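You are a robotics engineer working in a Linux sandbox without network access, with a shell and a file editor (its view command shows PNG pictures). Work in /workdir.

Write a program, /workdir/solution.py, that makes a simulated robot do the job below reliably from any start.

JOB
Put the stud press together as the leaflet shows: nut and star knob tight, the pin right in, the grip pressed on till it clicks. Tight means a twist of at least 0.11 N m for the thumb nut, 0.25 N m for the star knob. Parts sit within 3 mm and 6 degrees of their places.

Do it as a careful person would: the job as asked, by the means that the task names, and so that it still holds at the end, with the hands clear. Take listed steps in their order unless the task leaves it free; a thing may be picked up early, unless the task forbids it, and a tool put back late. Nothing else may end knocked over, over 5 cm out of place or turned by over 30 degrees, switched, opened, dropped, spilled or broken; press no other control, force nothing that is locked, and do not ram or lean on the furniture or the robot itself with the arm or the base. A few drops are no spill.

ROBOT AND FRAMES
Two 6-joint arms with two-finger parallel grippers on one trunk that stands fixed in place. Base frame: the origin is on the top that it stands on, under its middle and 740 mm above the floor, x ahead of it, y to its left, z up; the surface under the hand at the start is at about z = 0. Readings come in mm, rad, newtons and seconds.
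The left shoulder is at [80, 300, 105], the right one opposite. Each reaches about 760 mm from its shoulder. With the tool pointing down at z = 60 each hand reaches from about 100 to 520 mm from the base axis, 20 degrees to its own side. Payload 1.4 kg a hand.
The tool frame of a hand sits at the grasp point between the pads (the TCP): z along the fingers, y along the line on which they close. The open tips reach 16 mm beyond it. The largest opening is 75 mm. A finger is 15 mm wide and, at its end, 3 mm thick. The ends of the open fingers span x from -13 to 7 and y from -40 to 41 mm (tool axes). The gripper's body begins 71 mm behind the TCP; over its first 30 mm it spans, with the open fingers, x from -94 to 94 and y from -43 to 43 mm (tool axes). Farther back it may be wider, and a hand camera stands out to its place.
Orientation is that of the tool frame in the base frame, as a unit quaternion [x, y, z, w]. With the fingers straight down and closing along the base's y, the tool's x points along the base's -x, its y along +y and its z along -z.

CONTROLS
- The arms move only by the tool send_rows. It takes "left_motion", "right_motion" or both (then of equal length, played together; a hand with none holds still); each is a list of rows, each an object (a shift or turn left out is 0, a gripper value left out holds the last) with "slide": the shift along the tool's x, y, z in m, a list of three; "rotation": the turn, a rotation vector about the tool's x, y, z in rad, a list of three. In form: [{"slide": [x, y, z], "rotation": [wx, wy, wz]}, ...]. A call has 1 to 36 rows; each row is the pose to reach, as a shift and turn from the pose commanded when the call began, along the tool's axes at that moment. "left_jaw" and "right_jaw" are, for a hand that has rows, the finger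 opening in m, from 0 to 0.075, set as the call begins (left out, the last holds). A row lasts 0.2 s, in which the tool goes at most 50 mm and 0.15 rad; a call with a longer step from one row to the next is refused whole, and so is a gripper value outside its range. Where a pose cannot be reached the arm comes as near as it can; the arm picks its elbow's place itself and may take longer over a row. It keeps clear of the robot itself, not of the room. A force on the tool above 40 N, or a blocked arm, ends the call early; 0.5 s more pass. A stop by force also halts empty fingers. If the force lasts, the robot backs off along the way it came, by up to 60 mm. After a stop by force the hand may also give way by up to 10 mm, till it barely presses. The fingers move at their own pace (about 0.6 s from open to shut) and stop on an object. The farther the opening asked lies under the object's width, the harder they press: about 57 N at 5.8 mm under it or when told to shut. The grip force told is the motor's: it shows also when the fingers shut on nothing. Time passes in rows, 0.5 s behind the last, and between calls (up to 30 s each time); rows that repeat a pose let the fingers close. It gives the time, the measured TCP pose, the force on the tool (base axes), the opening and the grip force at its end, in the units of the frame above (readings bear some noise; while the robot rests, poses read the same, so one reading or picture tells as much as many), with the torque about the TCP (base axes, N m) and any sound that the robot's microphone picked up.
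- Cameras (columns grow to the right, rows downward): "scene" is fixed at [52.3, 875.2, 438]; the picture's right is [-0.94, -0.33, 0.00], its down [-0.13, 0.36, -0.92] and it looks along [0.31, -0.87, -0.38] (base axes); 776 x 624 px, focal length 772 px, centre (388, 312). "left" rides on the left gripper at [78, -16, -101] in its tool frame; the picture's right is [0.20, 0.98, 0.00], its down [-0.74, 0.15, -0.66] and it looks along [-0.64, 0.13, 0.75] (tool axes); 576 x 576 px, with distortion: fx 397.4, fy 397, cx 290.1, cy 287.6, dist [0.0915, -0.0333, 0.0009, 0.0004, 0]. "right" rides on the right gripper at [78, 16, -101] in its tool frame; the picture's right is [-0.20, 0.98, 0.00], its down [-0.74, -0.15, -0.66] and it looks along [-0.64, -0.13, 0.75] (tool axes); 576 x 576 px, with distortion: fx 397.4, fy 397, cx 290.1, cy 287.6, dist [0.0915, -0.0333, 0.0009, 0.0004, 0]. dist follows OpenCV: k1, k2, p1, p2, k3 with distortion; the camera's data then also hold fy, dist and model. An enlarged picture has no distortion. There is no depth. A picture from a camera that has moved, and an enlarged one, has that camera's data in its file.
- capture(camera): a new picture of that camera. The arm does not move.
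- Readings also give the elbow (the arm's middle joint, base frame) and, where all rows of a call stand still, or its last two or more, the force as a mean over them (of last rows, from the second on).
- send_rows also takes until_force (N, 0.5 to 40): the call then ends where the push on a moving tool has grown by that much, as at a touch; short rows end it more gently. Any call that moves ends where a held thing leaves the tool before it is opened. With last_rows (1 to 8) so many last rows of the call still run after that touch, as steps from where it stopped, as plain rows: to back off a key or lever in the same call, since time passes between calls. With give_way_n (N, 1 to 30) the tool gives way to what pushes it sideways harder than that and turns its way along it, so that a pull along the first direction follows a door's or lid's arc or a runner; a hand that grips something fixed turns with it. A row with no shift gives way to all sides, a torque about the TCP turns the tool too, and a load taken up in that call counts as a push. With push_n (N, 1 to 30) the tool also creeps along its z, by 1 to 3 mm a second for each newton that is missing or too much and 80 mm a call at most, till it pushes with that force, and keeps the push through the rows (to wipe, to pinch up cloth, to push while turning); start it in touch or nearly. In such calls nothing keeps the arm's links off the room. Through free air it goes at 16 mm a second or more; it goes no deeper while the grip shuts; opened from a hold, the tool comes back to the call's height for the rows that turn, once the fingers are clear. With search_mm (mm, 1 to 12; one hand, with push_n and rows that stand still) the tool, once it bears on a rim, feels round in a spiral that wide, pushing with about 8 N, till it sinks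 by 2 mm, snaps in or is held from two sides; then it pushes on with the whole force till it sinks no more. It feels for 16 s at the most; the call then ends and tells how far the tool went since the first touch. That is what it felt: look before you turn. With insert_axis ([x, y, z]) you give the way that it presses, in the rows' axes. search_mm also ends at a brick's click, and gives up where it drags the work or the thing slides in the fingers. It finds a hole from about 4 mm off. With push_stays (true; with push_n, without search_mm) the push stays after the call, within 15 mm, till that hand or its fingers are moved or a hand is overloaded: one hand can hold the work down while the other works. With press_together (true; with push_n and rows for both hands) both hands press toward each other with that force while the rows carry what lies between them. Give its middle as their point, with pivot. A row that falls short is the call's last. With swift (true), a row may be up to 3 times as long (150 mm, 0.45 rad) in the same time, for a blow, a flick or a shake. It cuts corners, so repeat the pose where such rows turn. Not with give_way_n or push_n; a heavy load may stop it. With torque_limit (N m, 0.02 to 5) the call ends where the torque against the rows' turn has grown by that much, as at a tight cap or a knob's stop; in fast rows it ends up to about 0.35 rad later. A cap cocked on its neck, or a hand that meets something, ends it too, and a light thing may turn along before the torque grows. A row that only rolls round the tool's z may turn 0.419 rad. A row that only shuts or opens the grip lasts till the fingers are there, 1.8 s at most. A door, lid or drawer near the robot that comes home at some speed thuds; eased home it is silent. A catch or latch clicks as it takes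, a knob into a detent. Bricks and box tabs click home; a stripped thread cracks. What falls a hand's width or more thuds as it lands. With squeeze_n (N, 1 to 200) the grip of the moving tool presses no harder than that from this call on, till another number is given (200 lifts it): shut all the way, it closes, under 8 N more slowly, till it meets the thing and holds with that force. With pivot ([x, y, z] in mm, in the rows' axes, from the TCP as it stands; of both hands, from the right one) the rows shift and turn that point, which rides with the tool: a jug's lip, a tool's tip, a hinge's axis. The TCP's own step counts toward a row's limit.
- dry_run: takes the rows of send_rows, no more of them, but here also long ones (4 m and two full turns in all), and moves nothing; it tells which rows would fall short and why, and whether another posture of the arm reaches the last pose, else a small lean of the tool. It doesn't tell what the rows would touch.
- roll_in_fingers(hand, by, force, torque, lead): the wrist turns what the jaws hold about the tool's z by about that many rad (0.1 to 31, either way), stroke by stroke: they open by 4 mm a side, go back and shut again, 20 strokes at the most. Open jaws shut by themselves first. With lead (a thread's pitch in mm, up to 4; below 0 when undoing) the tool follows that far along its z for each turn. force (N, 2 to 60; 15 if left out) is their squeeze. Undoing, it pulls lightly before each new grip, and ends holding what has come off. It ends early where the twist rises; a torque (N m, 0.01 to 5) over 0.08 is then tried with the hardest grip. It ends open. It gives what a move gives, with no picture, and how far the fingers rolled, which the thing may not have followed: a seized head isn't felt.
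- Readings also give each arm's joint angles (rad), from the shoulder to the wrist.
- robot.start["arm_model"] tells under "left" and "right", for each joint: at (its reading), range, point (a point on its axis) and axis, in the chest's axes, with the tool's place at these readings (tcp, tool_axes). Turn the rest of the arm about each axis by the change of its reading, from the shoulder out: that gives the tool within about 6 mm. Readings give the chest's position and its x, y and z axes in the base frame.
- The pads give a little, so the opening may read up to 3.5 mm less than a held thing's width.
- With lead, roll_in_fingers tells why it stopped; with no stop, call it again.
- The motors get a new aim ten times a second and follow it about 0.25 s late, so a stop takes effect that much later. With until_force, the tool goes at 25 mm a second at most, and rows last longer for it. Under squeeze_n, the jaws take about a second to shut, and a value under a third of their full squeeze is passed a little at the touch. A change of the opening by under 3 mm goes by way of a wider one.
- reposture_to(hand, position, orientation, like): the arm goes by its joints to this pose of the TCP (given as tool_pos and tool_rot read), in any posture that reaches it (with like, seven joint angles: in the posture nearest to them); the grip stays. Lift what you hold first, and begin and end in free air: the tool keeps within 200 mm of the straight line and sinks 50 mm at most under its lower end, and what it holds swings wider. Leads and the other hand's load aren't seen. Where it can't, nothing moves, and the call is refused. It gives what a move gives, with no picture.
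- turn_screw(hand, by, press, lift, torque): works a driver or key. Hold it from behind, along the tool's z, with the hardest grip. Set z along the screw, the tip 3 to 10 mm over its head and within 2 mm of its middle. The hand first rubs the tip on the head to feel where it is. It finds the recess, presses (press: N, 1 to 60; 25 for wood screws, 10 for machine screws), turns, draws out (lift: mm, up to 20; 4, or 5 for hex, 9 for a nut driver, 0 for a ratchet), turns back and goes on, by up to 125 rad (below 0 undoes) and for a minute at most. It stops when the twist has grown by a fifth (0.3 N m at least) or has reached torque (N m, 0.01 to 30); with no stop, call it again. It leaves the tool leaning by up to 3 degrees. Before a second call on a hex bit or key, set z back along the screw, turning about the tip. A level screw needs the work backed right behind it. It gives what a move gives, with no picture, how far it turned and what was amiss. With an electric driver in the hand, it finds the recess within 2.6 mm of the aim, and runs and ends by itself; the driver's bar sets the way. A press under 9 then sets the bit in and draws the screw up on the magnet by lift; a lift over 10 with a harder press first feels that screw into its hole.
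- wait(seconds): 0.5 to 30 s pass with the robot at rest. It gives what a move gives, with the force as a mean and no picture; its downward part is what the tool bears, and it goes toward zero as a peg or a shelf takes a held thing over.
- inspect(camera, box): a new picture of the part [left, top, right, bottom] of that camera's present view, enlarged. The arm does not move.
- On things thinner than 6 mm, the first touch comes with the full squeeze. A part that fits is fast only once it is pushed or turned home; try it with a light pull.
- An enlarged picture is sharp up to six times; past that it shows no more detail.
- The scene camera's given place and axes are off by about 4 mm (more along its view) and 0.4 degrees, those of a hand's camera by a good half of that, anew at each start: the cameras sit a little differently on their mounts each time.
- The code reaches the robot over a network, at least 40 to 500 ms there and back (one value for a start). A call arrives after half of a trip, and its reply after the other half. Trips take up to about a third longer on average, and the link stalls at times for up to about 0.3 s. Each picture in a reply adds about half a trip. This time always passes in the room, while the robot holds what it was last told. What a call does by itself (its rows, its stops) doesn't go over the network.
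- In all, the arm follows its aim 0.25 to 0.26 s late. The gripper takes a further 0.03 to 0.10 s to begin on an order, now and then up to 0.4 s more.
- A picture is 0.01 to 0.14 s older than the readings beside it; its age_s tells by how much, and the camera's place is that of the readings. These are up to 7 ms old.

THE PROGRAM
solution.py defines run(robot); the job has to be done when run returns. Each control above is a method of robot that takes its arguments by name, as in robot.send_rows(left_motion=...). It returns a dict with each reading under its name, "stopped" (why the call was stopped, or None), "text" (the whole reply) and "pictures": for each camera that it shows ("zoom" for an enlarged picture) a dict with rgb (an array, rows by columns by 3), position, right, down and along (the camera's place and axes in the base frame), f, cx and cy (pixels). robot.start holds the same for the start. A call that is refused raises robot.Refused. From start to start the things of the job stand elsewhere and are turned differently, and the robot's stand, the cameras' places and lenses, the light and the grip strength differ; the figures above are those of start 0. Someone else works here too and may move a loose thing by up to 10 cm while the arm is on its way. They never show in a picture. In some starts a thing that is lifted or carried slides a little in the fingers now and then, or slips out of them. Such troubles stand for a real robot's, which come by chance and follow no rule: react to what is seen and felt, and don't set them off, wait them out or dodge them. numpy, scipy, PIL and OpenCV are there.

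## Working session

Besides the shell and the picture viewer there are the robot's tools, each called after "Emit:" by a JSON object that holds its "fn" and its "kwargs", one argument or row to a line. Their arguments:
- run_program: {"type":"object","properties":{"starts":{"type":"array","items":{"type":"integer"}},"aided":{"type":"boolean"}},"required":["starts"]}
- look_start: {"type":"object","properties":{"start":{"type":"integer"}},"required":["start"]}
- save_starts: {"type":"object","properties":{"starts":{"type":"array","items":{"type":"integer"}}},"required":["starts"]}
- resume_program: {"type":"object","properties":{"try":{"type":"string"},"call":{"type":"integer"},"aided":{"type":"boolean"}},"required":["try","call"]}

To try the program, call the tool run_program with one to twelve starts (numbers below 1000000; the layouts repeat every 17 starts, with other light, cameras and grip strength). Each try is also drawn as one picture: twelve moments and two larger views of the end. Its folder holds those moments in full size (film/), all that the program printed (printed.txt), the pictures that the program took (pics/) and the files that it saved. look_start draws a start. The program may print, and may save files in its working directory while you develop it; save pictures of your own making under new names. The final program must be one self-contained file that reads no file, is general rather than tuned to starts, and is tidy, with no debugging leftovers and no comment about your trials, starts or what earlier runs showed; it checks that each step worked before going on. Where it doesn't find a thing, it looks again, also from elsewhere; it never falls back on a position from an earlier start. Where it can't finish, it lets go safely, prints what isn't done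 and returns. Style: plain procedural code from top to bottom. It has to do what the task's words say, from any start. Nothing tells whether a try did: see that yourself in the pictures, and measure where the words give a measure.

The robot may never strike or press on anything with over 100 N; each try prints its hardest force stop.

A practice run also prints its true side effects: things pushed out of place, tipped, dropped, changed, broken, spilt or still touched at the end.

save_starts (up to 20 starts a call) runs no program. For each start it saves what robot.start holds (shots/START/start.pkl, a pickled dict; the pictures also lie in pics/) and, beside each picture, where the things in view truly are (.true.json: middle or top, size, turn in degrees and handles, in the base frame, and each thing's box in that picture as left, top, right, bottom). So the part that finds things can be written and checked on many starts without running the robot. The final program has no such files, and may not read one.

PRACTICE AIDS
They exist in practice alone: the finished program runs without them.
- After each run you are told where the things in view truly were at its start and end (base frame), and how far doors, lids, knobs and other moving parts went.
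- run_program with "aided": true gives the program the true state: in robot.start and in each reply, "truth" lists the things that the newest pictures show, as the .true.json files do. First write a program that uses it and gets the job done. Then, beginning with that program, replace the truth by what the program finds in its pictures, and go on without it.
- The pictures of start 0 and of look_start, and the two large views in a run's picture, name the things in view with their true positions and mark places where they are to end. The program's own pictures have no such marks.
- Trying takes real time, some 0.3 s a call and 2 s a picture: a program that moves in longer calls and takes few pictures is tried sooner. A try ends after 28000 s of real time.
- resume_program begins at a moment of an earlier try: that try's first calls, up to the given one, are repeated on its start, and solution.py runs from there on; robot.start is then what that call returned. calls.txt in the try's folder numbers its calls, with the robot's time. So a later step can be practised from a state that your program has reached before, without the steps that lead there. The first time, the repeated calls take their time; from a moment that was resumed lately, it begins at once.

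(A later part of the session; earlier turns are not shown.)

Emit:
{"fn": "run_program", "kwargs": {
  "starts": [126,127,128,129,130,131,133]
}}

```text
start 126: the program ran to its end; ended at 2327 s after 927 calls; force stops 0; side effects: none; picture: runs/035_start126/film.png
truly, at the start (base frame, mm): lower die middle [298.0, 217.0, 37.0], turned -63.0 degrees; edge guide middle [460.0, 62.0, 10.0], turned -72.0 degrees; press head middle [143.0, -199.0, 48.0], turned 86.0 degrees; return spring middle [427.0, -90.0, 13.0], turned -3.0 degrees; press ram middle [318.0, 177.0, 58.0], turned -63.0 degrees; press lever middle [221.0, -293.0, 16.0], turned -9.0 degrees; pivot pin middle [478.0, -39.0, 22.0], turned 102.0 degrees; thumb nut middle [181.0, 152.0, 12.0], turned 34.0 degrees; star knob middle [198.0, -49.0, 13.0], turned -164.0 degrees; lever grip middle [279.0, -292.0, 23.0], turned -9.0 degrees; letter s type middle [375.0, 433.0, 24.0], turned -90.0 degrees; parts block middle [318.0, 177.0, 18.0], turned -63.0 degrees; lever rest middle [249.0, -288.0, 9.0], turned -99.0 degrees; figure four type middle [375.0, 475.0, 24.0], turned 90.0 degrees; type stick middle [375.0, 475.0, 9.0], turned -90.0 degrees; type stick middle [280.0, 475.0, 9.0], turned -90.0 degrees
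truly, at the end (base frame, mm): lower die middle [350.0, -98.0, 25.0], turned 51.0 degrees; edge guide middle [350.0, -56.0, 34.0], turned -93.0 degrees; press head middle [350.0, -52.0, 153.0], turned -89.0 degrees; return spring middle [351.0, -98.0, 158.0], turned 1.0 degrees; press ram middle [351.0, -98.0, 125.0], turned -28.0 degrees; press lever middle [351.0, -136.0, 197.0], turned -88.0 degrees; pivot pin middle [346.0, -62.0, 190.0], turned 91.0 degrees; thumb nut middle [350.0, -53.0, 40.0], turned 43.0 degrees; star knob middle [349.0, -12.0, 158.0], turned -123.0 degrees; lever grip middle [351.0, -218.0, 211.0], turned 0.0 degrees; lever rest middle [248.0, -288.0, 9.0], turned -98.0 degrees; parts block middle [318.0, 177.0, 18.0], turned -63.0 degrees; type stick middle [280.0, 475.0, 9.0], turned -90.0 degrees
Trouble: the head does not sit right
The press is put together.

start 127: the program ran to its end; ended at 2994 s after 1204 calls; force stops 0; side effects: none; picture: runs/035_start127/film.png
truly, at the start (base frame, mm): lower die middle [425.0, 276.0, 37.0], turned -95.0 degrees; edge guide middle [472.0, 387.0, 10.0], turned -152.0 degrees; press head middle [333.0, -248.0, 48.0], turned 143.0 degrees; return spring middle [228.0, 34.0, 13.0], turned 40.0 degrees; press ram middle [421.0, 231.0, 58.0], turned -95.0 degrees; press lever middle [121.0, -113.0, 16.0], turned 14.0 degrees; pivot pin middle [388.0, 194.0, 28.0], turned -106.0 degrees; thumb nut middle [175.0, 258.0, 12.0], turned -51.0 degrees; star knob middle [190.0, 133.0, 13.0], turned 161.0 degrees; lever grip middle [174.0, -90.0, 23.0], turned 14.0 degrees; parts block middle [421.0, 231.0, 18.0], turned -95.0 degrees; press leaflet middle [577.0,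 116.0, 133.0], turned -92.0 degrees; letter s type middle [325.0, 583.0, 24.0], turned -90.0 degrees; lever rest middle [145.0, -97.0, 9.0], turned -76.0 degrees; figure four type middle [325.0, 625.0, 24.0], turned 90.0 degrees; type stick middle [325.0, 625.0, 9.0], turned -90.0 degrees
truly, at the end (base frame, mm): lower die middle [300.0, 52.0, 25.0], turned 113.0 degrees; edge guide middle [300.0, 95.0, 34.0], turned -91.0 degrees; press head middle [300.0, 98.0, 153.0], turned -90.0 degrees; return spring middle [300.0, 53.0, 158.0], turned 129.0 degrees; press ram middle [300.0, 53.0, 125.0], turned -93.0 degrees; press lever middle [300.0, 14.0, 198.0], turned -90.0 degrees; pivot pin middle [296.0, 88.0, 190.0], turned 90.0 degrees; thumb nut middle [300.0, 97.0, 40.0], turned -149.0 degrees; star knob middle [299.0, 141.0, 157.0], turned 132.0 degrees; lever grip middle [300.0, -68.0, 211.0], turned -5.0 degrees; parts block middle [421.0, 230.0, 18.0], turned -95.0 degrees; lever rest middle [146.0, -97.0, 9.0], turned -76.0 degrees; letter s type middle [325.0, 583.0, 24.0], turned -90.0 degrees; letter l type middle [230.0, 625.0, 24.0], turned -90.0 degrees; type stick middle [230.0, 625.0, 9.0], turned -90.0 degrees; figure four type middle [325.0, 625.0, 24.0], turned 90.0 degrees
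Trouble: the die slipped out of the fingers
Trouble: the pin slipped out of the fingers
The press is put together.

start 128: the program ran to its end; ended at 2256 s after 956 calls; force stops 0; side effects: none; picture: runs/035_start128/film.png
truly, at the start (base frame, mm): lower die middle [404.0, 212.0, 37.0], turned -102.0 degrees; edge guide middle [205.0, -61.0, 10.0], turned 83.0 degrees; press head middle [466.0, -262.0, 48.0], turned -114.0 degrees; return spring middle [427.0, -90.0, 13.0], turned 139.0 degrees; press ram middle [394.0, 168.0, 58.0], turned -102.0 degrees; press lever middle [200.0, -239.0, 16.0], turned -19.0 degrees; pivot pin middle [246.0, 98.0, 22.0], turned 115.0 degrees; thumb nut middle [245.0, 163.0, 12.0], turned 74.0 degrees; star knob middle [193.0, 13.0, 13.0], turned -165.0 degrees; lever grip middle [258.0, -249.0, 23.0], turned -19.0 degrees; parts block middle [394.0, 168.0, 18.0], turned -102.0 degrees; letter s type middle [375.0, 433.0, 24.0], turned -90.0 degrees; figure four type middle [375.0, 475.0, 24.0], turned 90.0 degrees; type stick middle [375.0, 475.0, 9.0], turned -90.0 degrees; lever rest middle [229.0, -239.0, 9.0], turned -109.0 degrees; type stick middle [280.0, 475.0, 9.0], turned -90.0 degrees
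truly, at the end (base frame, mm): lower die middle [350.0, -98.0, 25.0], turned 116.0 degrees; edge guide middle [350.0, -55.0, 34.0], turned -91.0 degrees; press head middle [351.0, -52.0, 153.0], turned -89.0 degrees; return spring middle [351.0, -98.0, 158.0], turned 103.0 degrees; press ram middle [351.0, -98.0, 125.0], turned -71.0 degrees; press lever middle [351.0, -136.0, 197.0], turned -89.0 degrees; pivot pin middle [347.0, -62.0, 190.0], turned 91.0 degrees; thumb nut middle [350.0, -53.0, 40.0], turned 152.0 degrees; star knob middle [349.0, -11.0, 158.0], turned -126.0 degrees; lever grip middle [350.0, -219.0, 210.0], turned -1.0 degrees; lever rest middle [229.0, -239.0, 9.0], turned -109.0 degrees; type stick middle [280.0, 475.0, 9.0], turned -90.0 degrees; letter s type middle [375.0, 433.0, 24.0], turned -90.0 degrees; parts block middle [395.0, 168.0, 18.0], turned -102.0 degrees; figure four type middle [375.0, 475.0, 24.0], turned 90.0 degrees; type stick middle [375.0, 475.0, 9.0], turned -90.0 degrees
The press is put together.

start 129: the program ran to its end; ended at 2342 s after 931 calls; force stops 0; side effects: none; picture: runs/035_start129/film.png
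truly, at the start (base frame, mm): lower die middle [320.0, 197.0, 37.0], turned -90.0 degrees; edge guide middle [230.0, 235.0, 10.0], turned -60.0 degrees; press head middle [394.0, -39.0, 48.0], turned -96.0 degrees; return spring middle [341.0, -185.0, 13.0], turned 162.0 degrees; press ram middle [320.0, 152.0, 58.0], turned -90.0 degrees; press lever middle [190.0, -269.0, 16.0], turned -2.0 degrees; pivot pin middle [455.0, 203.0, 22.0], turned -83.0 degrees; thumb nut middle [106.0, -16.0, 12.0], turned 100.0 degrees; star knob middle [190.0, -41.0, 13.0], turned -98.0 degrees; lever grip middle [247.0, -261.0, 23.0], turned -2.0 degrees; parts block middle [320.0, 152.0, 18.0], turned -90.0 degrees; figure four type middle [325.0, 475.0, 24.0], turned 90.0 degrees; lever rest middle [217.0, -260.0, 9.0], turned -92.0 degrees; type stick middle [325.0, 475.0, 9.0], turned -90.0 degrees; press leaflet middle [567.0, -132.0, 133.0], turned -86.0 degrees; letter l type middle [230.0, 475.0, 24.0], turned -90.0 degrees
truly, at the end (base frame, mm): lower die middle [300.0, -98.0, 25.0], turned 35.0 degrees; edge guide middle [300.0, -56.0, 34.0], turned -91.0 degrees; press head middle [300.0, -52.0, 153.0], turned -90.0 degrees; return spring middle [301.0, -98.0, 158.0], turned -105.0 degrees; press ram middle [301.0, -98.0, 125.0], turned -31.0 degrees; press lever middle [301.0, -136.0, 197.0], turned -89.0 degrees; pivot pin middle [296.0, -62.0, 190.0], turned 90.0 degrees; thumb nut middle [300.0, -53.0, 40.0], turned 44.0 degrees; star knob middle [301.0, -11.0, 158.0], turned -54.0 degrees; lever grip middle [301.0, -219.0, 210.0], turned 0.0 degrees; lever rest middle [218.0, -260.0, 9.0], turned -92.0 degrees; letter l type middle [230.0, 475.0, 24.0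], turned -90.0 degrees; parts block middle [320.0, 152.0, 18.0], turned -90.0 degrees; type stick middle [230.0, 475.0, 9.0], turned -90.0 degrees; figure four type middle [325.0, 475.0, 24.0], turned 90.0 degrees; letter z type middle [230.0, 517.0, 24.0], turned -90.0 degrees
Trouble: the head does not sit right
The press is put together.

start 130: the program ran to its end; ended at 2099 s after 860 calls; force stops 0; side effects: none; picture: runs/035_start130/film.png
truly, at the start (base frame, mm): lower die middle [366.0, 229.0, 37.0], turned -83.0 degrees; edge guide middle [444.0, -77.0, 10.0], turned -88.0 degrees; press head middle [433.0, -272.0, 48.0], turned 130.0 degrees; return spring middle [108.0, 101.0, 13.0], turned -20.0 degrees; press ram middle [371.0, 185.0, 58.0], turned -83.0 degrees; press lever middle [168.0, -151.0, 16.0], turned -13.0 degrees; pivot pin middle [403.0, 71.0, 22.0], turned 44.0 degrees; thumb nut middle [317.0, 78.0, 12.0], turned 84.0 degrees; star knob middle [215.0, 33.0, 13.0], turned -146.0 degrees; lever grip middle [226.0, -156.0, 23.0], turned -13.0 degrees; parts block middle [371.0, 185.0, 18.0], turned -83.0 degrees; letter s type middle [375.0, 433.0, 24.0], turned -90.0 degrees; figure four type middle [375.0, 475.0, 24.0], turned 90.0 degrees; type stick middle [375.0, 475.0, 9.0], turned -90.0 degrees; type stick middle [280.0, 475.0, 9.0], turned -90.0 degrees; lever rest middle [197.0, -149.0, 9.0], turned -103.0 degrees
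truly, at the end (base frame, mm): lower die middle [350.0, -98.0, 25.0], turned 114.0 degrees; edge guide middle [349.0, -56.0, 34.0], turned -91.0 degrees; press head middle [350.0, -52.0, 153.0], turned -90.0 degrees; return spring middle [350.0, -98.0, 158.0], turned -82.0 degrees; press ram middle [350.0, -97.0, 125.0], turned -54.0 degrees; press lever middle [350.0, -136.0, 197.0], turned -90.0 degrees; pivot pin middle [346.0, -62.0, 189.0], turned -90.0 degrees; thumb nut middle [350.0, -53.0, 40.0], turned 129.0 degrees; star knob middle [351.0, -11.0, 158.0], turned -52.0 degrees; lever grip middle [350.0, -219.0, 210.0], turned -1.0 degrees; lever rest middle [195.0, -148.0, 9.0], turned -103.0 degrees; parts block middle [372.0, 185.0, 18.0], turned -84.0 degrees; type stick middle [280.0, 475.0, 9.0], turned -90.0 degrees; letter s type middle [375.0, 433.0, 24.0], turned -90.0 degrees; figure four type middle [375.0, 475.0, 24.0], turned 90.0 degrees; type stick middle [375.0, 475.0, 9.0], turned -90.0 degrees
The press is put together.

start 131: the program ran to its end; ended at 2213 s after 860 calls; force stops 0; side effects: none; picture: runs/035_start131/film.png
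truly, at the start (base frame, mm): lower die middle [286.0, 119.0, 37.0], turned -63.0 degrees; edge guide middle [448.0, 52.0, 10.0], turned 31.0 degrees; press head middle [437.0, -218.0, 48.0], turned 159.0 degrees; return spring middle [334.0, -283.0, 13.0], turned -42.0 degrees; press ram middle [306.0, 79.0, 58.0], turned -63.0 degrees; press lever middle [217.0, -329.0, 16.0], turned 36.0 degrees; pivot pin middle [326.0, 39.0, 28.0], turned -63.0 degrees; thumb nut middle [106.0, -73.0, 12.0], turned -53.0 degrees; star knob middle [260.0, -111.0, 13.0], turned 151.0 degrees; lever grip middle [257.0, -287.0, 23.0], turned 36.0 degrees; letter s type middle [375.0, 383.0, 24.0], turned -90.0 degrees; figure four type middle [375.0, 425.0, 24.0], turned 90.0 degrees; type stick middle [375.0, 425.0, 9.0], turned -90.0 degrees; lever rest middle [233.0, -305.0, 9.0], turned -54.0 degrees; parts block middle [306.0, 79.0, 18.0], turned -63.0 degrees; press leaflet middle [629.0, -130.0, 133.0], turned -90.0 degrees
truly, at the end (base frame, mm): lower die middle [350.0, -148.0, 25.0], turned -144.0 degrees; edge guide middle [349.0, -105.0, 34.0], turned -90.0 degrees; press head middle [350.0, -102.0, 153.0], turned -90.0 degrees; return spring middle [350.0, -147.0, 158.0], turned 66.0 degrees; press ram middle [349.0, -147.0, 125.0], turned -87.0 degrees; press lever middle [350.0, -185.0, 198.0], turned -90.0 degrees; pivot pin middle [346.0, -111.0, 190.0], turned 90.0 degrees; thumb nut middle [350.0, -103.0, 40.0], turned -158.0 degrees; star knob middle [349.0, -58.0, 157.0], turned 121.0 degrees; lever grip middle [350.0, -268.0, 211.0], turned -1.0 degrees; lever rest middle [233.0, -306.0, 9.0], turned -53.0 degrees; letter s type middle [375.0, 383.0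, 24.0], turned -90.0 degrees; type stick middle [375.0, 425.0, 9.0], turned -90.0 degrees; parts block middle [306.0, 79.0, 18.0], turned -63.0 degrees
The press is put together.

start 133: the program ran to its end; ended at 2078 s after 872 calls; force stops 0; side effects: none; picture: runs/035_start133/film.png
truly, at the start (base frame, mm): lower die middle [270.0, 163.0, 37.0], turned -84.0 degrees; edge guide middle [273.0, -175.0, 10.0], turned 2.0 degrees; press head middle [449.0, -277.0, 48.0], turned 149.0 degrees; return spring middle [455.0, -191.0, 13.0], turned -113.0 degrees; press ram middle [275.0, 118.0, 58.0], turned -84.0 degrees; press lever middle [180.0, -281.0, 16.0], turned 11.0 degrees; pivot pin middle [369.0, 46.0, 22.0], turned 149.0 degrees; thumb nut middle [116.0, 95.0, 12.0], turned -30.0 degrees; star knob middle [155.0, 38.0, 13.0], turned 149.0 degrees; lever grip middle [235.0, -260.0, 23.0], turned 11.0 degrees; letter s type middle [375.0, 433.0, 24.0], turned -90.0 degrees; type stick middle [375.0, 475.0, 9.0], turned -90.0 degrees; letter l type middle [280.0, 475.0, 24.0], turned -90.0 degrees; lever rest middle [206.0, -266.0, 9.0], turned -79.0 degrees; parts block middle [275.0, 118.0, 18.0], turned -84.0 degrees; type stick middle [280.0, 475.0, 9.0], turned -90.0 degrees
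truly, at the end (base frame, mm): lower die middle [350.0, -98.0, 25.0], turned 43.0 degrees; edge guide middle [351.0, -55.0, 34.0], turned -90.0 degrees; press head middle [350.0, -52.0, 153.0], turned -90.0 degrees; return spring middle [349.0, -98.0, 158.0], turned -32.0 degrees; press ram middle [349.0, -97.0, 125.0], turned -55.0 degrees; press lever middle [350.0, -136.0, 197.0], turned -91.0 degrees; pivot pin middle [345.0, -62.0, 190.0], turned 89.0 degrees; thumb nut middle [350.0, -53.0, 40.0], turned -92.0 degrees; star knob middle [349.0, -12.0, 158.0], turned -123.0 degrees; lever grip middle [350.0, -219.0, 211.0], turned -8.0 degrees; lever rest middle [205.0, -266.0, 9.0], turned -79.0 degrees; parts block middle [275.0, 117.0, 18.0], turned -84.0 degrees; type stick middle [280.0, 475.0, 9.0], turned -90.0 degrees; type stick middle [375.0, 475.0, 9.0], turned -90.0 degrees; letter t type middle [375.0, 517.0, 24.0], turned -90.0 degrees
The press is put together.
```

View /workdir/runs/035_start127/film.png

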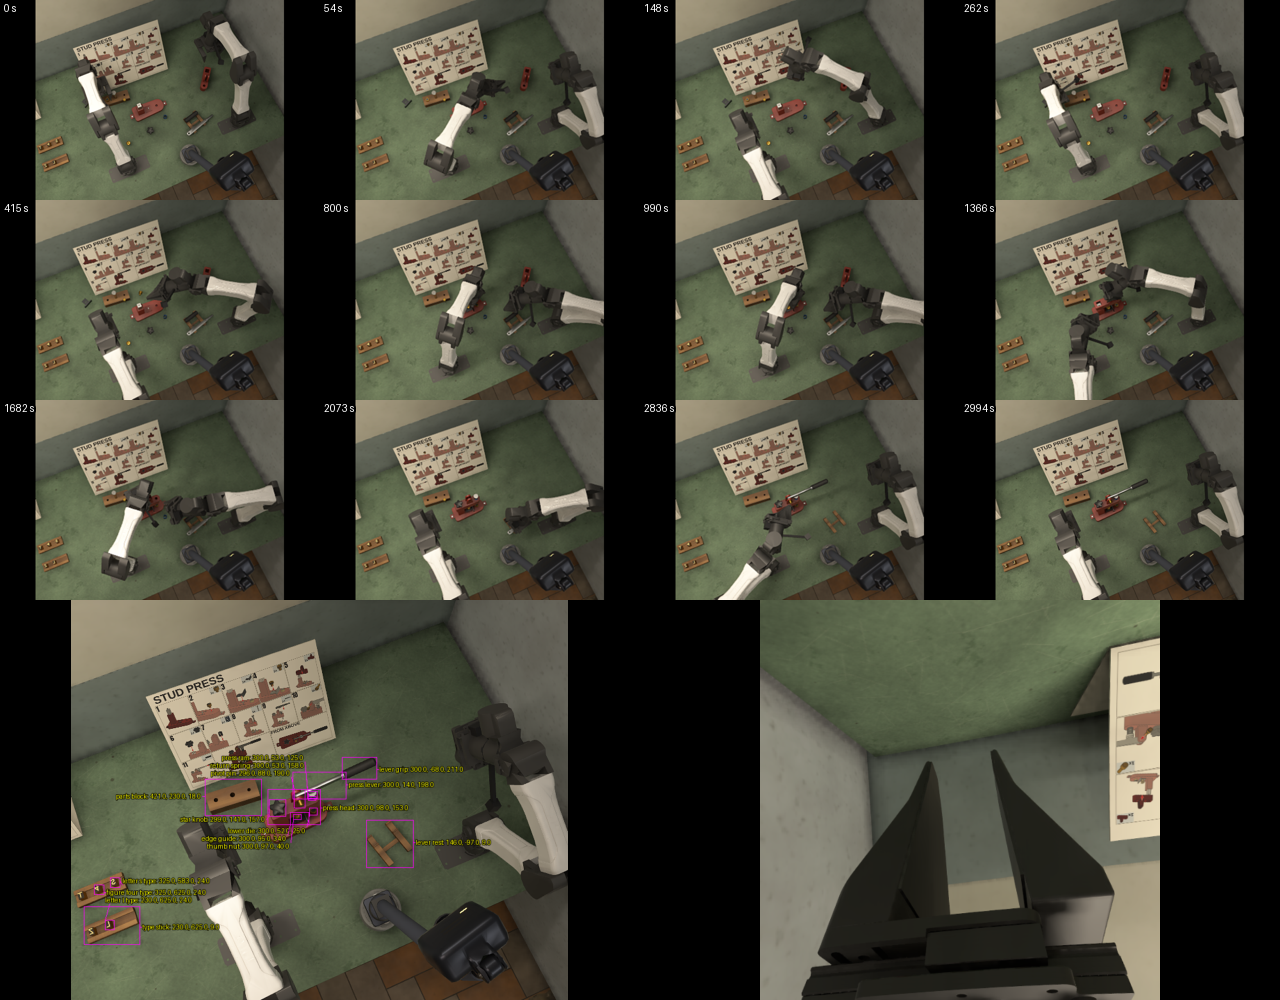

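Emit:
{"fn": "run_program", "kwargs": {
  "starts": [134,135,137,138,140,141,142]
}}

```text
start 134: the program ran to its end; ended at 2603 s after 974 calls; force stops 0; side effects: none; picture: runs/036_start134/film.png
truly, at the start (base frame, mm): lower die middle [271.0, 187.0, 37.0], turned -60.0 degrees; edge guide middle [424.0, -139.0, 10.0], turned -148.0 degrees; press head middle [201.0, -163.0, 48.0], turned 92.0 degrees; return spring middle [534.0, 136.0, 13.0], turned 109.0 degrees; press ram middle [293.0, 148.0, 58.0], turned -60.0 degrees; press lever middle [343.0, -271.0, 16.0], turned 3.0 degrees; pivot pin middle [442.0, 9.0, 22.0], turned 71.0 degrees; thumb nut middle [173.0, 58.0, 12.0], turned 19.0 degrees; star knob middle [270.0, -112.0, 13.0], turned -21.0 degrees; lever grip middle [400.0, -258.0, 23.0], turned 3.0 degrees; lever rest middle [370.0, -260.0, 9.0], turned -87.0 degrees; letter s type middle [375.0, 433.0, 24.0], turned -90.0 degrees; figure four type middle [375.0, 475.0, 24.0], turned 90.0 degrees; parts block middle [293.0, 148.0, 18.0], turned -60.0 degrees; type stick middle [375.0, 475.0, 9.0], turned -90.0 degrees; letter l type middle [280.0, 475.0, 24.0], turned -90.0 degrees
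truly, at the end (base frame, mm): lower die middle [350.0, -98.0, 25.0], turned -19.0 degrees; edge guide middle [350.0, -56.0, 34.0], turned -91.0 degrees; press head middle [350.0, -52.0, 153.0], turned -90.0 degrees; return spring middle [350.0, -98.0, 158.0], turned 27.0 degrees; press ram middle [350.0, -97.0, 125.0], turned -79.0 degrees; press lever middle [350.0, -136.0, 198.0], turned -90.0 degrees; pivot pin middle [345.0, -62.0, 190.0], turned 90.0 degrees; thumb nut middle [350.0, -53.0, 40.0], turned 35.0 degrees; star knob middle [352.0, -10.0, 157.0], turned -12.0 degrees; lever grip middle [351.0, -218.0, 211.0], turned 0.0 degrees; lever rest middle [370.0, -260.0, 9.0], turned -87.0 degrees; parts block middle [293.0, 148.0, 18.0], turned -60.0 degrees; letter l type middle [280.0, 475.0, 24.0], turned -90.0 degrees; type stick middle [280.0, 475.0, 9.0], turned -90.0 degrees; letter s type middle [375.0, 433.0, 24.0], turned -90.0 degrees; letter z type middle [280.0, 517.0, 24.0], turned -90.0 degrees
The press is put together.

start 135: the program ran to its end; ended at 2231 s after 825 calls; force stops 0; side effects: none; picture: runs/036_start135/film.png
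truly, at the start (base frame, mm): lower die middle [416.0, 309.0, 37.0], turned -93.0 degrees; press head middle [96.0, -90.0, 48.0], turned 65.0 degrees; return spring middle [124.0, 37.0, 13.0], turned -125.0 degrees; press ram middle [414.0, 264.0, 58.0], turned -93.0 degrees; press lever middle [376.0, -129.0, 16.0], turned -37.0 degrees; pivot pin middle [436.0, 140.0, 22.0], turned 104.0 degrees; thumb nut middle [250.0, 306.0, 12.0], turned 75.0 degrees; star knob middle [217.0, 16.0, 13.0], turned -157.0 degrees; lever grip middle [428.0, -156.0, 23.0], turned -37.0 degrees; parts block middle [414.0, 264.0, 18.0], turned -93.0 degrees; lever rest middle [404.0, -138.0, 9.0], turned -127.0 degrees; type stick middle [280.0, 575.0, 9.0], turned -90.0 degrees; press leaflet middle [591.0, -58.0, 133.0], turned -91.0 degrees; type stick middle [375.0, 575.0, 9.0], turned -90.0 degrees
truly, at the end (base frame, mm): edge guide middle [351.0, 44.0, 34.0], turned -90.0 degrees; press head middle [350.0, 48.0, 153.0], turned -90.0 degrees; return spring middle [349.0, 3.0, 158.0], turned -108.0 degrees; press ram middle [349.0, 2.0, 125.0], turned -57.0 degrees; press lever middle [211.0, -276.0, 7.0], turned -14.0 degrees; pivot pin middle [120.0, 307.0, 22.0], turned 91.0 degrees; star knob middle [349.0, 89.0, 158.0], turned -127.0 degrees; lever grip middle [428.0, -156.0, 23.0], turned -37.0 degrees; parts block middle [414.0, 263.0, 18.0], turned -93.0 degrees; lever rest middle [404.0, -138.0, 9.0], turned -127.0 degrees; type stick middle [280.0, 575.0, 9.0], turned -90.0 degrees; type stick middle [375.0, 575.0, 9.0], turned -90.0 degrees
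Trouble: the pin slipped out of the fingers
Trouble: the pin cannot be reached
Trouble: the pin cannot be reached
Trouble: the pin cannot be reached
Trouble: the pin cannot be reached
Trouble: the pin cannot be reached
Trouble: the pin cannot be reached
Not done: the lever in its fork, the pin right in, the grip clicked on.

start 137: the program ran to its end; ended at 2491 s after 988 calls; force stops 0; side effects: none; picture: runs/036_start137/film.png
truly, at the start (base frame, mm): lower die middle [317.0, 334.0, 37.0], turned -75.0 degrees; edge guide middle [227.0, 226.0, 10.0], turned -9.0 degrees; press head middle [421.0, -53.0, 48.0], turned -105.0 degrees; return spring middle [205.0, 138.0, 13.0], turned 139.0 degrees; press ram middle [328.0, 290.0, 58.0], turned -75.0 degrees; press lever middle [214.0, -104.0, 16.0], turned 19.0 degrees; pivot pin middle [402.0, 242.0, 22.0], turned -22.0 degrees; thumb nut middle [177.0, 306.0, 12.0], turned -177.0 degrees; star knob middle [260.0, 131.0, 13.0], turned 177.0 degrees; lever grip middle [265.0, -76.0, 23.0], turned 19.0 degrees; parts block middle [328.0, 290.0, 18.0], turned -75.0 degrees; lever rest middle [237.0, -86.0, 9.0], turned -71.0 degrees; press leaflet middle [576.0, -41.0, 133.0], turned -92.0 degrees
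truly, at the end (base frame, mm): lower die middle [350.0, 52.0, 25.0], turned 110.0 degrees; edge guide middle [350.0, 94.0, 34.0], turned -87.0 degrees; press head middle [350.0, 98.0, 153.0], turned -90.0 degrees; return spring middle [350.0, 52.0, 158.0], turned -128.0 degrees; press ram middle [350.0, 53.0, 125.0], turned -66.0 degrees; press lever middle [349.0, 15.0, 198.0], turned -90.0 degrees; pivot pin middle [345.0, 89.0, 190.0], turned -90.0 degrees; thumb nut middle [350.0, 97.0, 40.0], turned 54.0 degrees; star knob middle [349.0, 138.0, 157.0], turned -122.0 degrees; lever grip middle [348.0, -68.0, 211.0], turned -1.0 degrees; parts block middle [328.0, 290.0, 18.0], turned -75.0 degrees; lever rest middle [236.0, -86.0, 9.0], turned -70.0 degrees
Trouble: the lever's hole is not in line with the fork's
The press is put together.

start 138: the program ran to its end; ended at 2584 s after 968 calls; force stops 0; side effects: none; picture: runs/036_start138/film.png
truly, at the start (base frame, mm): lower die middle [372.0, 244.0, 37.0], turned -86.0 degrees; edge guide middle [220.0, -93.0, 10.0], turned -110.0 degrees; press head middle [472.0, 44.0, 48.0], turned 105.0 degrees; return spring middle [298.0, 268.0, 13.0], turned 85.0 degrees; press ram middle [375.0, 199.0, 58.0], turned -86.0 degrees; press lever middle [354.0, -252.0, 16.0], turned 29.0 degrees; pivot pin middle [358.0, 94.0, 29.0], turned 160.0 degrees; thumb nut middle [222.0, 75.0, 12.0], turned -35.0 degrees; star knob middle [293.0, -129.0, 13.0], turned 166.0 degrees; lever grip middle [400.0, -217.0, 23.0], turned 29.0 degrees; lever rest middle [374.0, -231.0, 9.0], turned -61.0 degrees; parts block middle [375.0, 199.0, 18.0], turned -86.0 degrees; letter s type middle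 [375.0, 483.0, 24.0], turned -90.0 degrees; figure four type middle [375.0, 525.0, 24.0], turned 90.0 degrees; type stick middle [375.0, 525.0, 9.0], turned -90.0 degrees; letter l type middle [280.0, 525.0, 24.0], turned -90.0 degrees
truly, at the end (base frame, mm): lower die middle [350.0, -48.0, 25.0], turned 76.0 degrees; edge guide middle [349.0, -4.0, 34.0], turned -90.0 degrees; press head middle [350.0, -2.0, 153.0], turned -90.0 degrees; return spring middle [349.0, -48.0, 158.0], turned 105.0 degrees; press ram middle [349.0, -48.0, 125.0], turned -80.0 degrees; press lever middle [350.0, -85.0, 198.0], turned -91.0 degrees; pivot pin middle [344.0, -11.0, 190.0], turned 90.0 degrees; thumb nut middle [350.0, -3.0, 40.0], turned 16.0 degrees; star knob middle [348.0, 40.0, 157.0], turned 167.0 degrees; lever grip middle [350.0, -168.0, 211.0], turned 0.0 degrees; lever rest middle [374.0, -231.0, 9.0], turned -62.0 degrees; parts block middle [374.0, 199.0, 18.0], turned -86.0 degrees; letter s type middle [375.0, 483.0, 24.0], turned -90.0 degrees; type stick middle [280.0, 525.0, 9.0], turned -90.0 degrees; figure four type middle [375.0, 525.0, 24.0], turned 90.0 degrees; type stick middle [375.0, 525.0, 9.0], turned -90.0 degrees
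Trouble: the spring does not sit right
The press is put together.

start 140: the program ran to its end; ended at 2849 s after 1030 calls; force stops 0; side effects: none; picture: runs/036_start140/film.png
truly, at the start (base frame, mm): lower die middle [340.0, 331.0, 37.0], turned -61.0 degrees; edge guide middle [408.0, 103.0, 10.0], turned 109.0 degrees; press head middle [105.0, -29.0, 48.0], turned 69.0 degrees; return spring middle [419.0, -197.0, 13.0], turned -43.0 degrees; press ram middle [361.0, 292.0, 58.0], turned -61.0 degrees; press lever middle [220.0, -130.0, 16.0], turned 2.0 degrees; pivot pin middle [231.0, 51.0, 22.0], turned 173.0 degrees; thumb nut middle [170.0, 229.0, 12.0], turned 118.0 degrees; star knob middle [178.0, 114.0, 13.0], turned -93.0 degrees; lever grip middle [277.0, -118.0, 23.0], turned 2.0 degrees; parts block middle [361.0, 292.0, 18.0], turned -61.0 degrees; lever rest middle [247.0, -119.0, 9.0], turned -88.0 degrees; press leaflet middle [572.0, -39.0, 133.0], turned -90.0 degrees
truly, at the end (base frame, mm): lower die middle [300.0, 2.0, 25.0], turned 29.0 degrees; edge guide middle [300.0, 45.0, 34.0], turned -89.0 degrees; press head middle [300.0, 48.0, 153.0], turned -90.0 degrees; return spring middle [300.0, 2.0, 158.0], turned 123.0 degrees; press ram middle [299.0, 3.0, 125.0], turned -45.0 degrees; press lever middle [299.0, -36.0, 198.0], turned -90.0 degrees; pivot pin middle [295.0, 38.0, 190.0], turned 90.0 degrees; thumb nut middle [300.0, 47.0, 40.0], turned 32.0 degrees; star knob middle [302.0, 90.0, 157.0], turned -12.0 degrees; lever grip middle [299.0, -118.0, 211.0], turned 1.0 degrees; parts block middle [361.0, 291.0, 18.0], turned -61.0 degrees; lever rest middle [245.0, -118.0, 9.0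], turned -89.0 degrees
Trouble: something is in the right hand's way
The press is put together.

start 141: the program ran to its end; ended at 2238 s after 851 calls; force stops 0; side effects: none; picture: runs/036_start141/film.png
truly, at the start (base frame, mm): lower die middle [348.0, 278.0, 37.0], turned -82.0 degrees; press head middle [236.0, -43.0, 48.0], turned -42.0 degrees; return spring middle [440.0, 168.0, 13.0], turned 163.0 degrees; press ram middle [355.0, 233.0, 58.0], turned -82.0 degrees; press lever middle [354.0, -230.0, 16.0], turned 9.0 degrees; pivot pin middle [434.0, 68.0, 22.0], turned -97.0 degrees; thumb nut middle [276.0, 190.0, 12.0], turned -17.0 degrees; star knob middle [268.0, 118.0, 13.0], turned -107.0 degrees; lever grip middle [409.0, -212.0, 23.0], turned 9.0 degrees; parts block middle [355.0, 233.0, 18.0], turned -82.0 degrees; lever rest middle [380.0, -216.0, 9.0], turned -81.0 degrees; letter s type middle [375.0, 483.0, 24.0], turned -90.0 degrees; figure four type middle [375.0, 525.0, 24.0], turned 90.0 degrees; type stick middle [375.0, 525.0, 9.0], turned -90.0 degrees; type stick middle [280.0, 525.0, 9.0], turned -90.0 degrees; press leaflet middle [624.0, 17.0, 133.0], turned -91.0 degrees
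truly, at the end (base frame, mm): lower die middle [350.0, -48.0, 25.0], turned 118.0 degrees; edge guide middle [350.0, -6.0, 34.0], turned -91.0 degrees; press head middle [350.0, -2.0, 153.0], turned -90.0 degrees; return spring middle [350.0, -48.0, 158.0], turned -113.0 degrees; press ram middle [350.0, -47.0, 125.0], turned -77.0 degrees; press lever middle [350.0, -86.0, 197.0], turned -89.0 degrees; pivot pin middle [346.0, -12.0, 189.0], turned -90.0 degrees; thumb nut middle [350.0, -3.0, 40.0], turned 43.0 degrees; star knob middle [351.0, 39.0, 158.0], turned -53.0 degrees; lever grip middle [349.0, -169.0, 210.0], turned -1.0 degrees; parts block middle [354.0, 233.0, 18.0], turned -82.0 degrees; lever rest middle [379.0, -216.0, 9.0], turned -81.0 degrees; letter s type middle [375.0, 483.0, 24.0], turned -90.0 degrees; type stick middle [280.0, 525.0, 9.0], turned -90.0 degrees; figure four type middle [375.0, 525.0, 24.0], turned 90.0 degrees; type stick middle [375.0, 525.0, 9.0], turned -90.0 degrees
The press is put together.

start 142: the program ran to its end; ended at 2414 s after 927 calls; force stops 0; side effects: none; picture: runs/036_start142/film.png
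truly, at the start (base frame, mm): lower die middle [365.0, 117.0, 37.0], turned -106.0 degrees; press head middle [99.0, -133.0, 48.0], turned -17.0 degrees; return spring middle [200.0, 258.0, 13.0], turned -113.0 degrees; press ram middle [353.0, 74.0, 58.0], turned -106.0 degrees; press lever middle [262.0, -284.0, 16.0], turned 33.0 degrees; pivot pin middle [159.0, -17.0, 22.0], turned -2.0 degrees; thumb nut middle [6.0, 122.0, 12.0], turned 99.0 degrees; star knob middle [95.0, -55.0, 13.0], turned 23.0 degrees; lever grip middle [305.0, -245.0, 23.0], turned 33.0 degrees; lever rest middle [279.0, -261.0, 9.0], turned -57.0 degrees; letter s type middle [275.0, 433.0, 24.0], turned -90.0 degrees; figure four type middle [275.0, 475.0, 24.0], turned 90.0 degrees; type stick middle [275.0, 475.0, 9.0], turned -90.0 degrees; parts block middle [353.0, 74.0, 18.0], turned -106.0 degrees; press leaflet middle [523.0, -71.0, 133.0], turned -91.0 degrees; letter t type middle [275.0, 517.0, 24.0], turned -90.0 degrees
truly, at the end (base frame, mm): lower die middle [250.0, -98.0, 25.0], turned 112.0 degrees; edge guide middle [251.0, -56.0, 34.0], turned -89.0 degrees; press head middle [250.0, -52.0, 153.0], turned -90.0 degrees; return spring middle [249.0, -98.0, 158.0], turned 180.0 degrees; press ram middle [249.0, -97.0, 125.0], turned -27.0 degrees; press lever middle [249.0, -136.0, 198.0], turned -90.0 degrees; pivot pin middle [245.0, -62.0, 190.0], turned -90.0 degrees; thumb nut middle [250.0, -53.0, 40.0], turned -156.0 degrees; star knob middle [249.0, -9.0, 157.0], turned 131.0 degrees; lever grip middle [249.0, -218.0, 211.0], turned -5.0 degrees; lever rest middle [279.0, -261.0, 9.0], turned -57.0 degrees; letter s type middle [275.0, 433.0, 24.0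], turned -90.0 degrees; letter l type middle [180.0, 475.0, 24.0], turned -90.0 degrees; figure four type middle [275.0, 475.0, 24.0], turned 90.0 degrees; type stick middle [180.0, 475.0, 9.0], turned -90.0 degrees; type stick middle [275.0, 475.0, 9.0], turned -90.0 degrees
The press is put together.
```

```bash
cd /workdir && md5sum solution.py w/final_v1.py && wc -l solution.py && ls runs/036_start135 && tail -30 runs/036_start135/printed.txt
```

```text
0ea8f0dd8ab102dabb41734eba3d635d  solution.py
0ea8f0dd8ab102dabb41734eba3d635d  w/final_v1.py
2628 solution.py
calls.txt
film
film.png
pics
printed.txt
solution.py
Trouble: the pin slipped out of the fingers
Trouble: the pin cannot be reached
Trouble: the pin cannot be reached
Trouble: the pin cannot be reached
Trouble: the pin cannot be reached
Trouble: the pin cannot be reached
Trouble: the pin cannot be reached
Not done: the lever in its fork, the pin right in, the grip clicked on.
```

```bash
cd /workdir && for d in runs/035_* runs/036_*; do echo "== $d"; cat $d/printed.txt | tail -15; done; ls runs | tail -30
```

```text
== runs/035_start126
Trouble: the head does not sit right
The press is put together.
== runs/035_start127
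Trouble: the die slipped out of the fingers
Trouble: the pin slipped out of the fingers
The press is put together.
== runs/035_start128
The press is put together.
== runs/035_start129
Trouble: the head does not sit right
The press is put together.
== runs/035_start130
The press is put together.
== runs/035_start131
The press is put together.
== runs/035_start133
The press is put together.
== runs/036_start134
The press is put together.
== runs/036_start135
Trouble: the pin slipped out of the fingers
Trouble: the pin cannot be reached
Trouble: the pin cannot be reached
Trouble: the pin cannot be reached
Trouble: the pin cannot be reached
Trouble: the pin cannot be reached
Trouble: the pin cannot be reached
Not done: the lever in its fork, the pin right in, the grip clicked on.
== runs/036_start137
Trouble: the lever's hole is not in line with the fork's
The press is put together.
== runs/036_start138
Trouble: the spring does not sit right
The press is put together.
== runs/036_start140
Trouble: something is in the right hand's way
The press is put together.
== runs/036_start141
The press is put together.
== runs/036_start142
The press is put together.
032_start114
032_start115
032_start116
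032_start117
032_start118
032_start119
032_start122
033_start119
034_start120
034_start121
034_start123
034_start124
034_start125
034_start132
034_start136
034_start139
035_start126
035_start127
035_start128
035_start129
035_start130
035_start131
035_start133
036_start134
036_start135
036_start137
036_start138
036_start140
036_start141
036_start142
```

View /workdir/runs/036_start135/film.png

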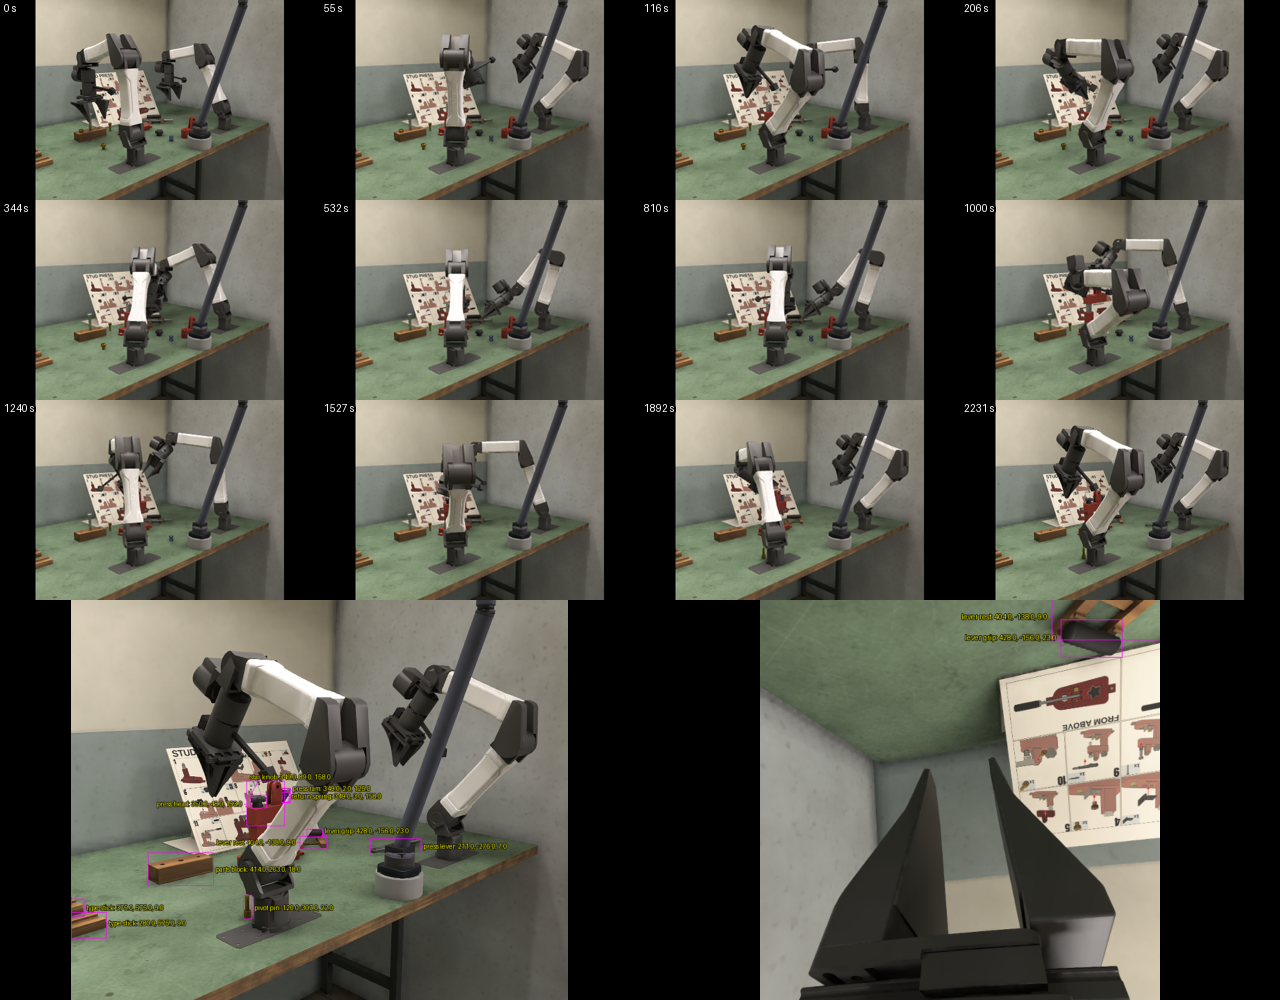

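View /workdir/runs/036_start142/film.png

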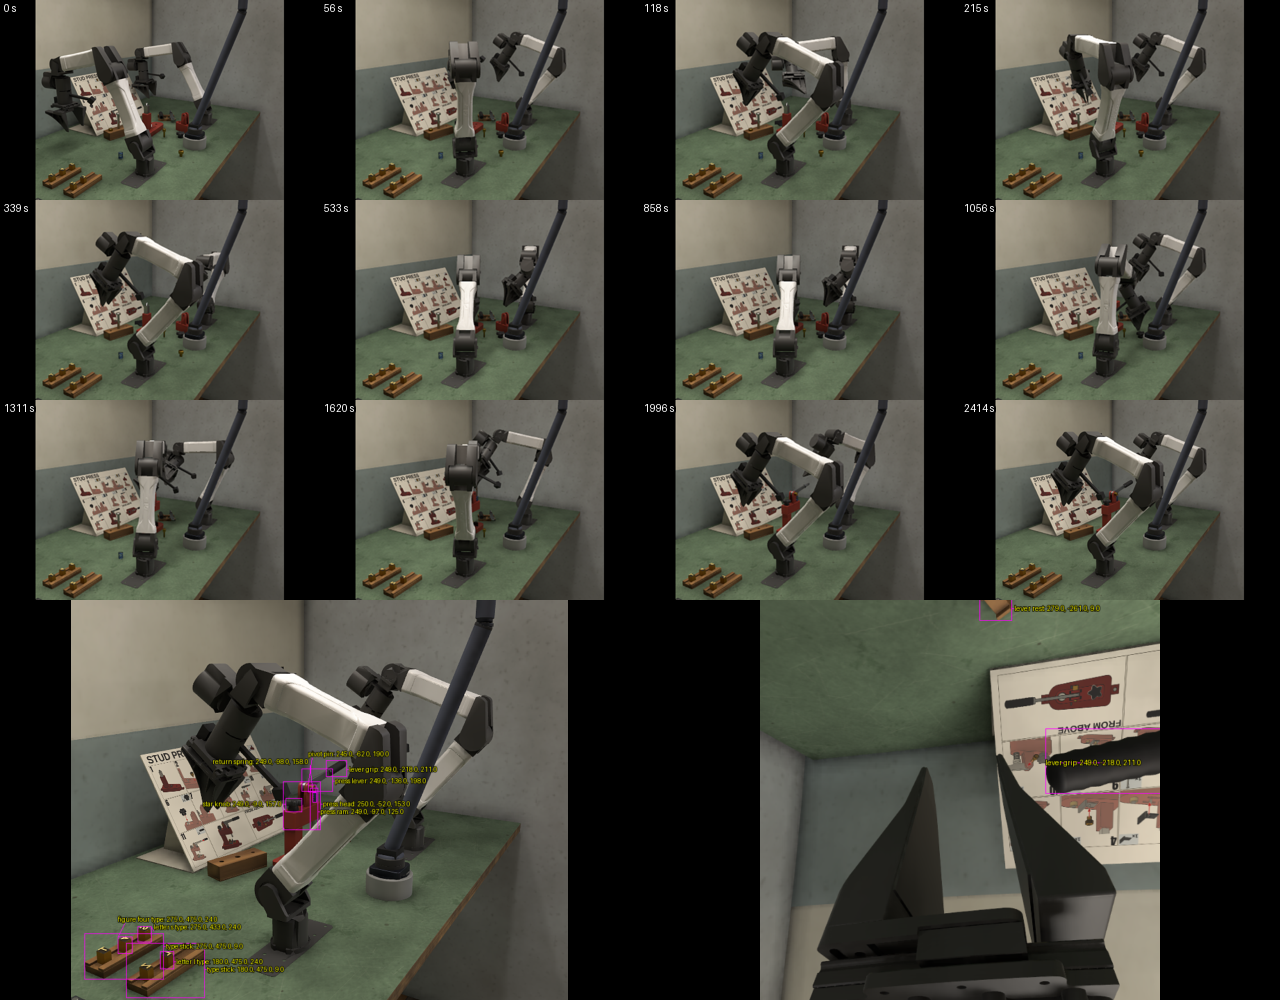

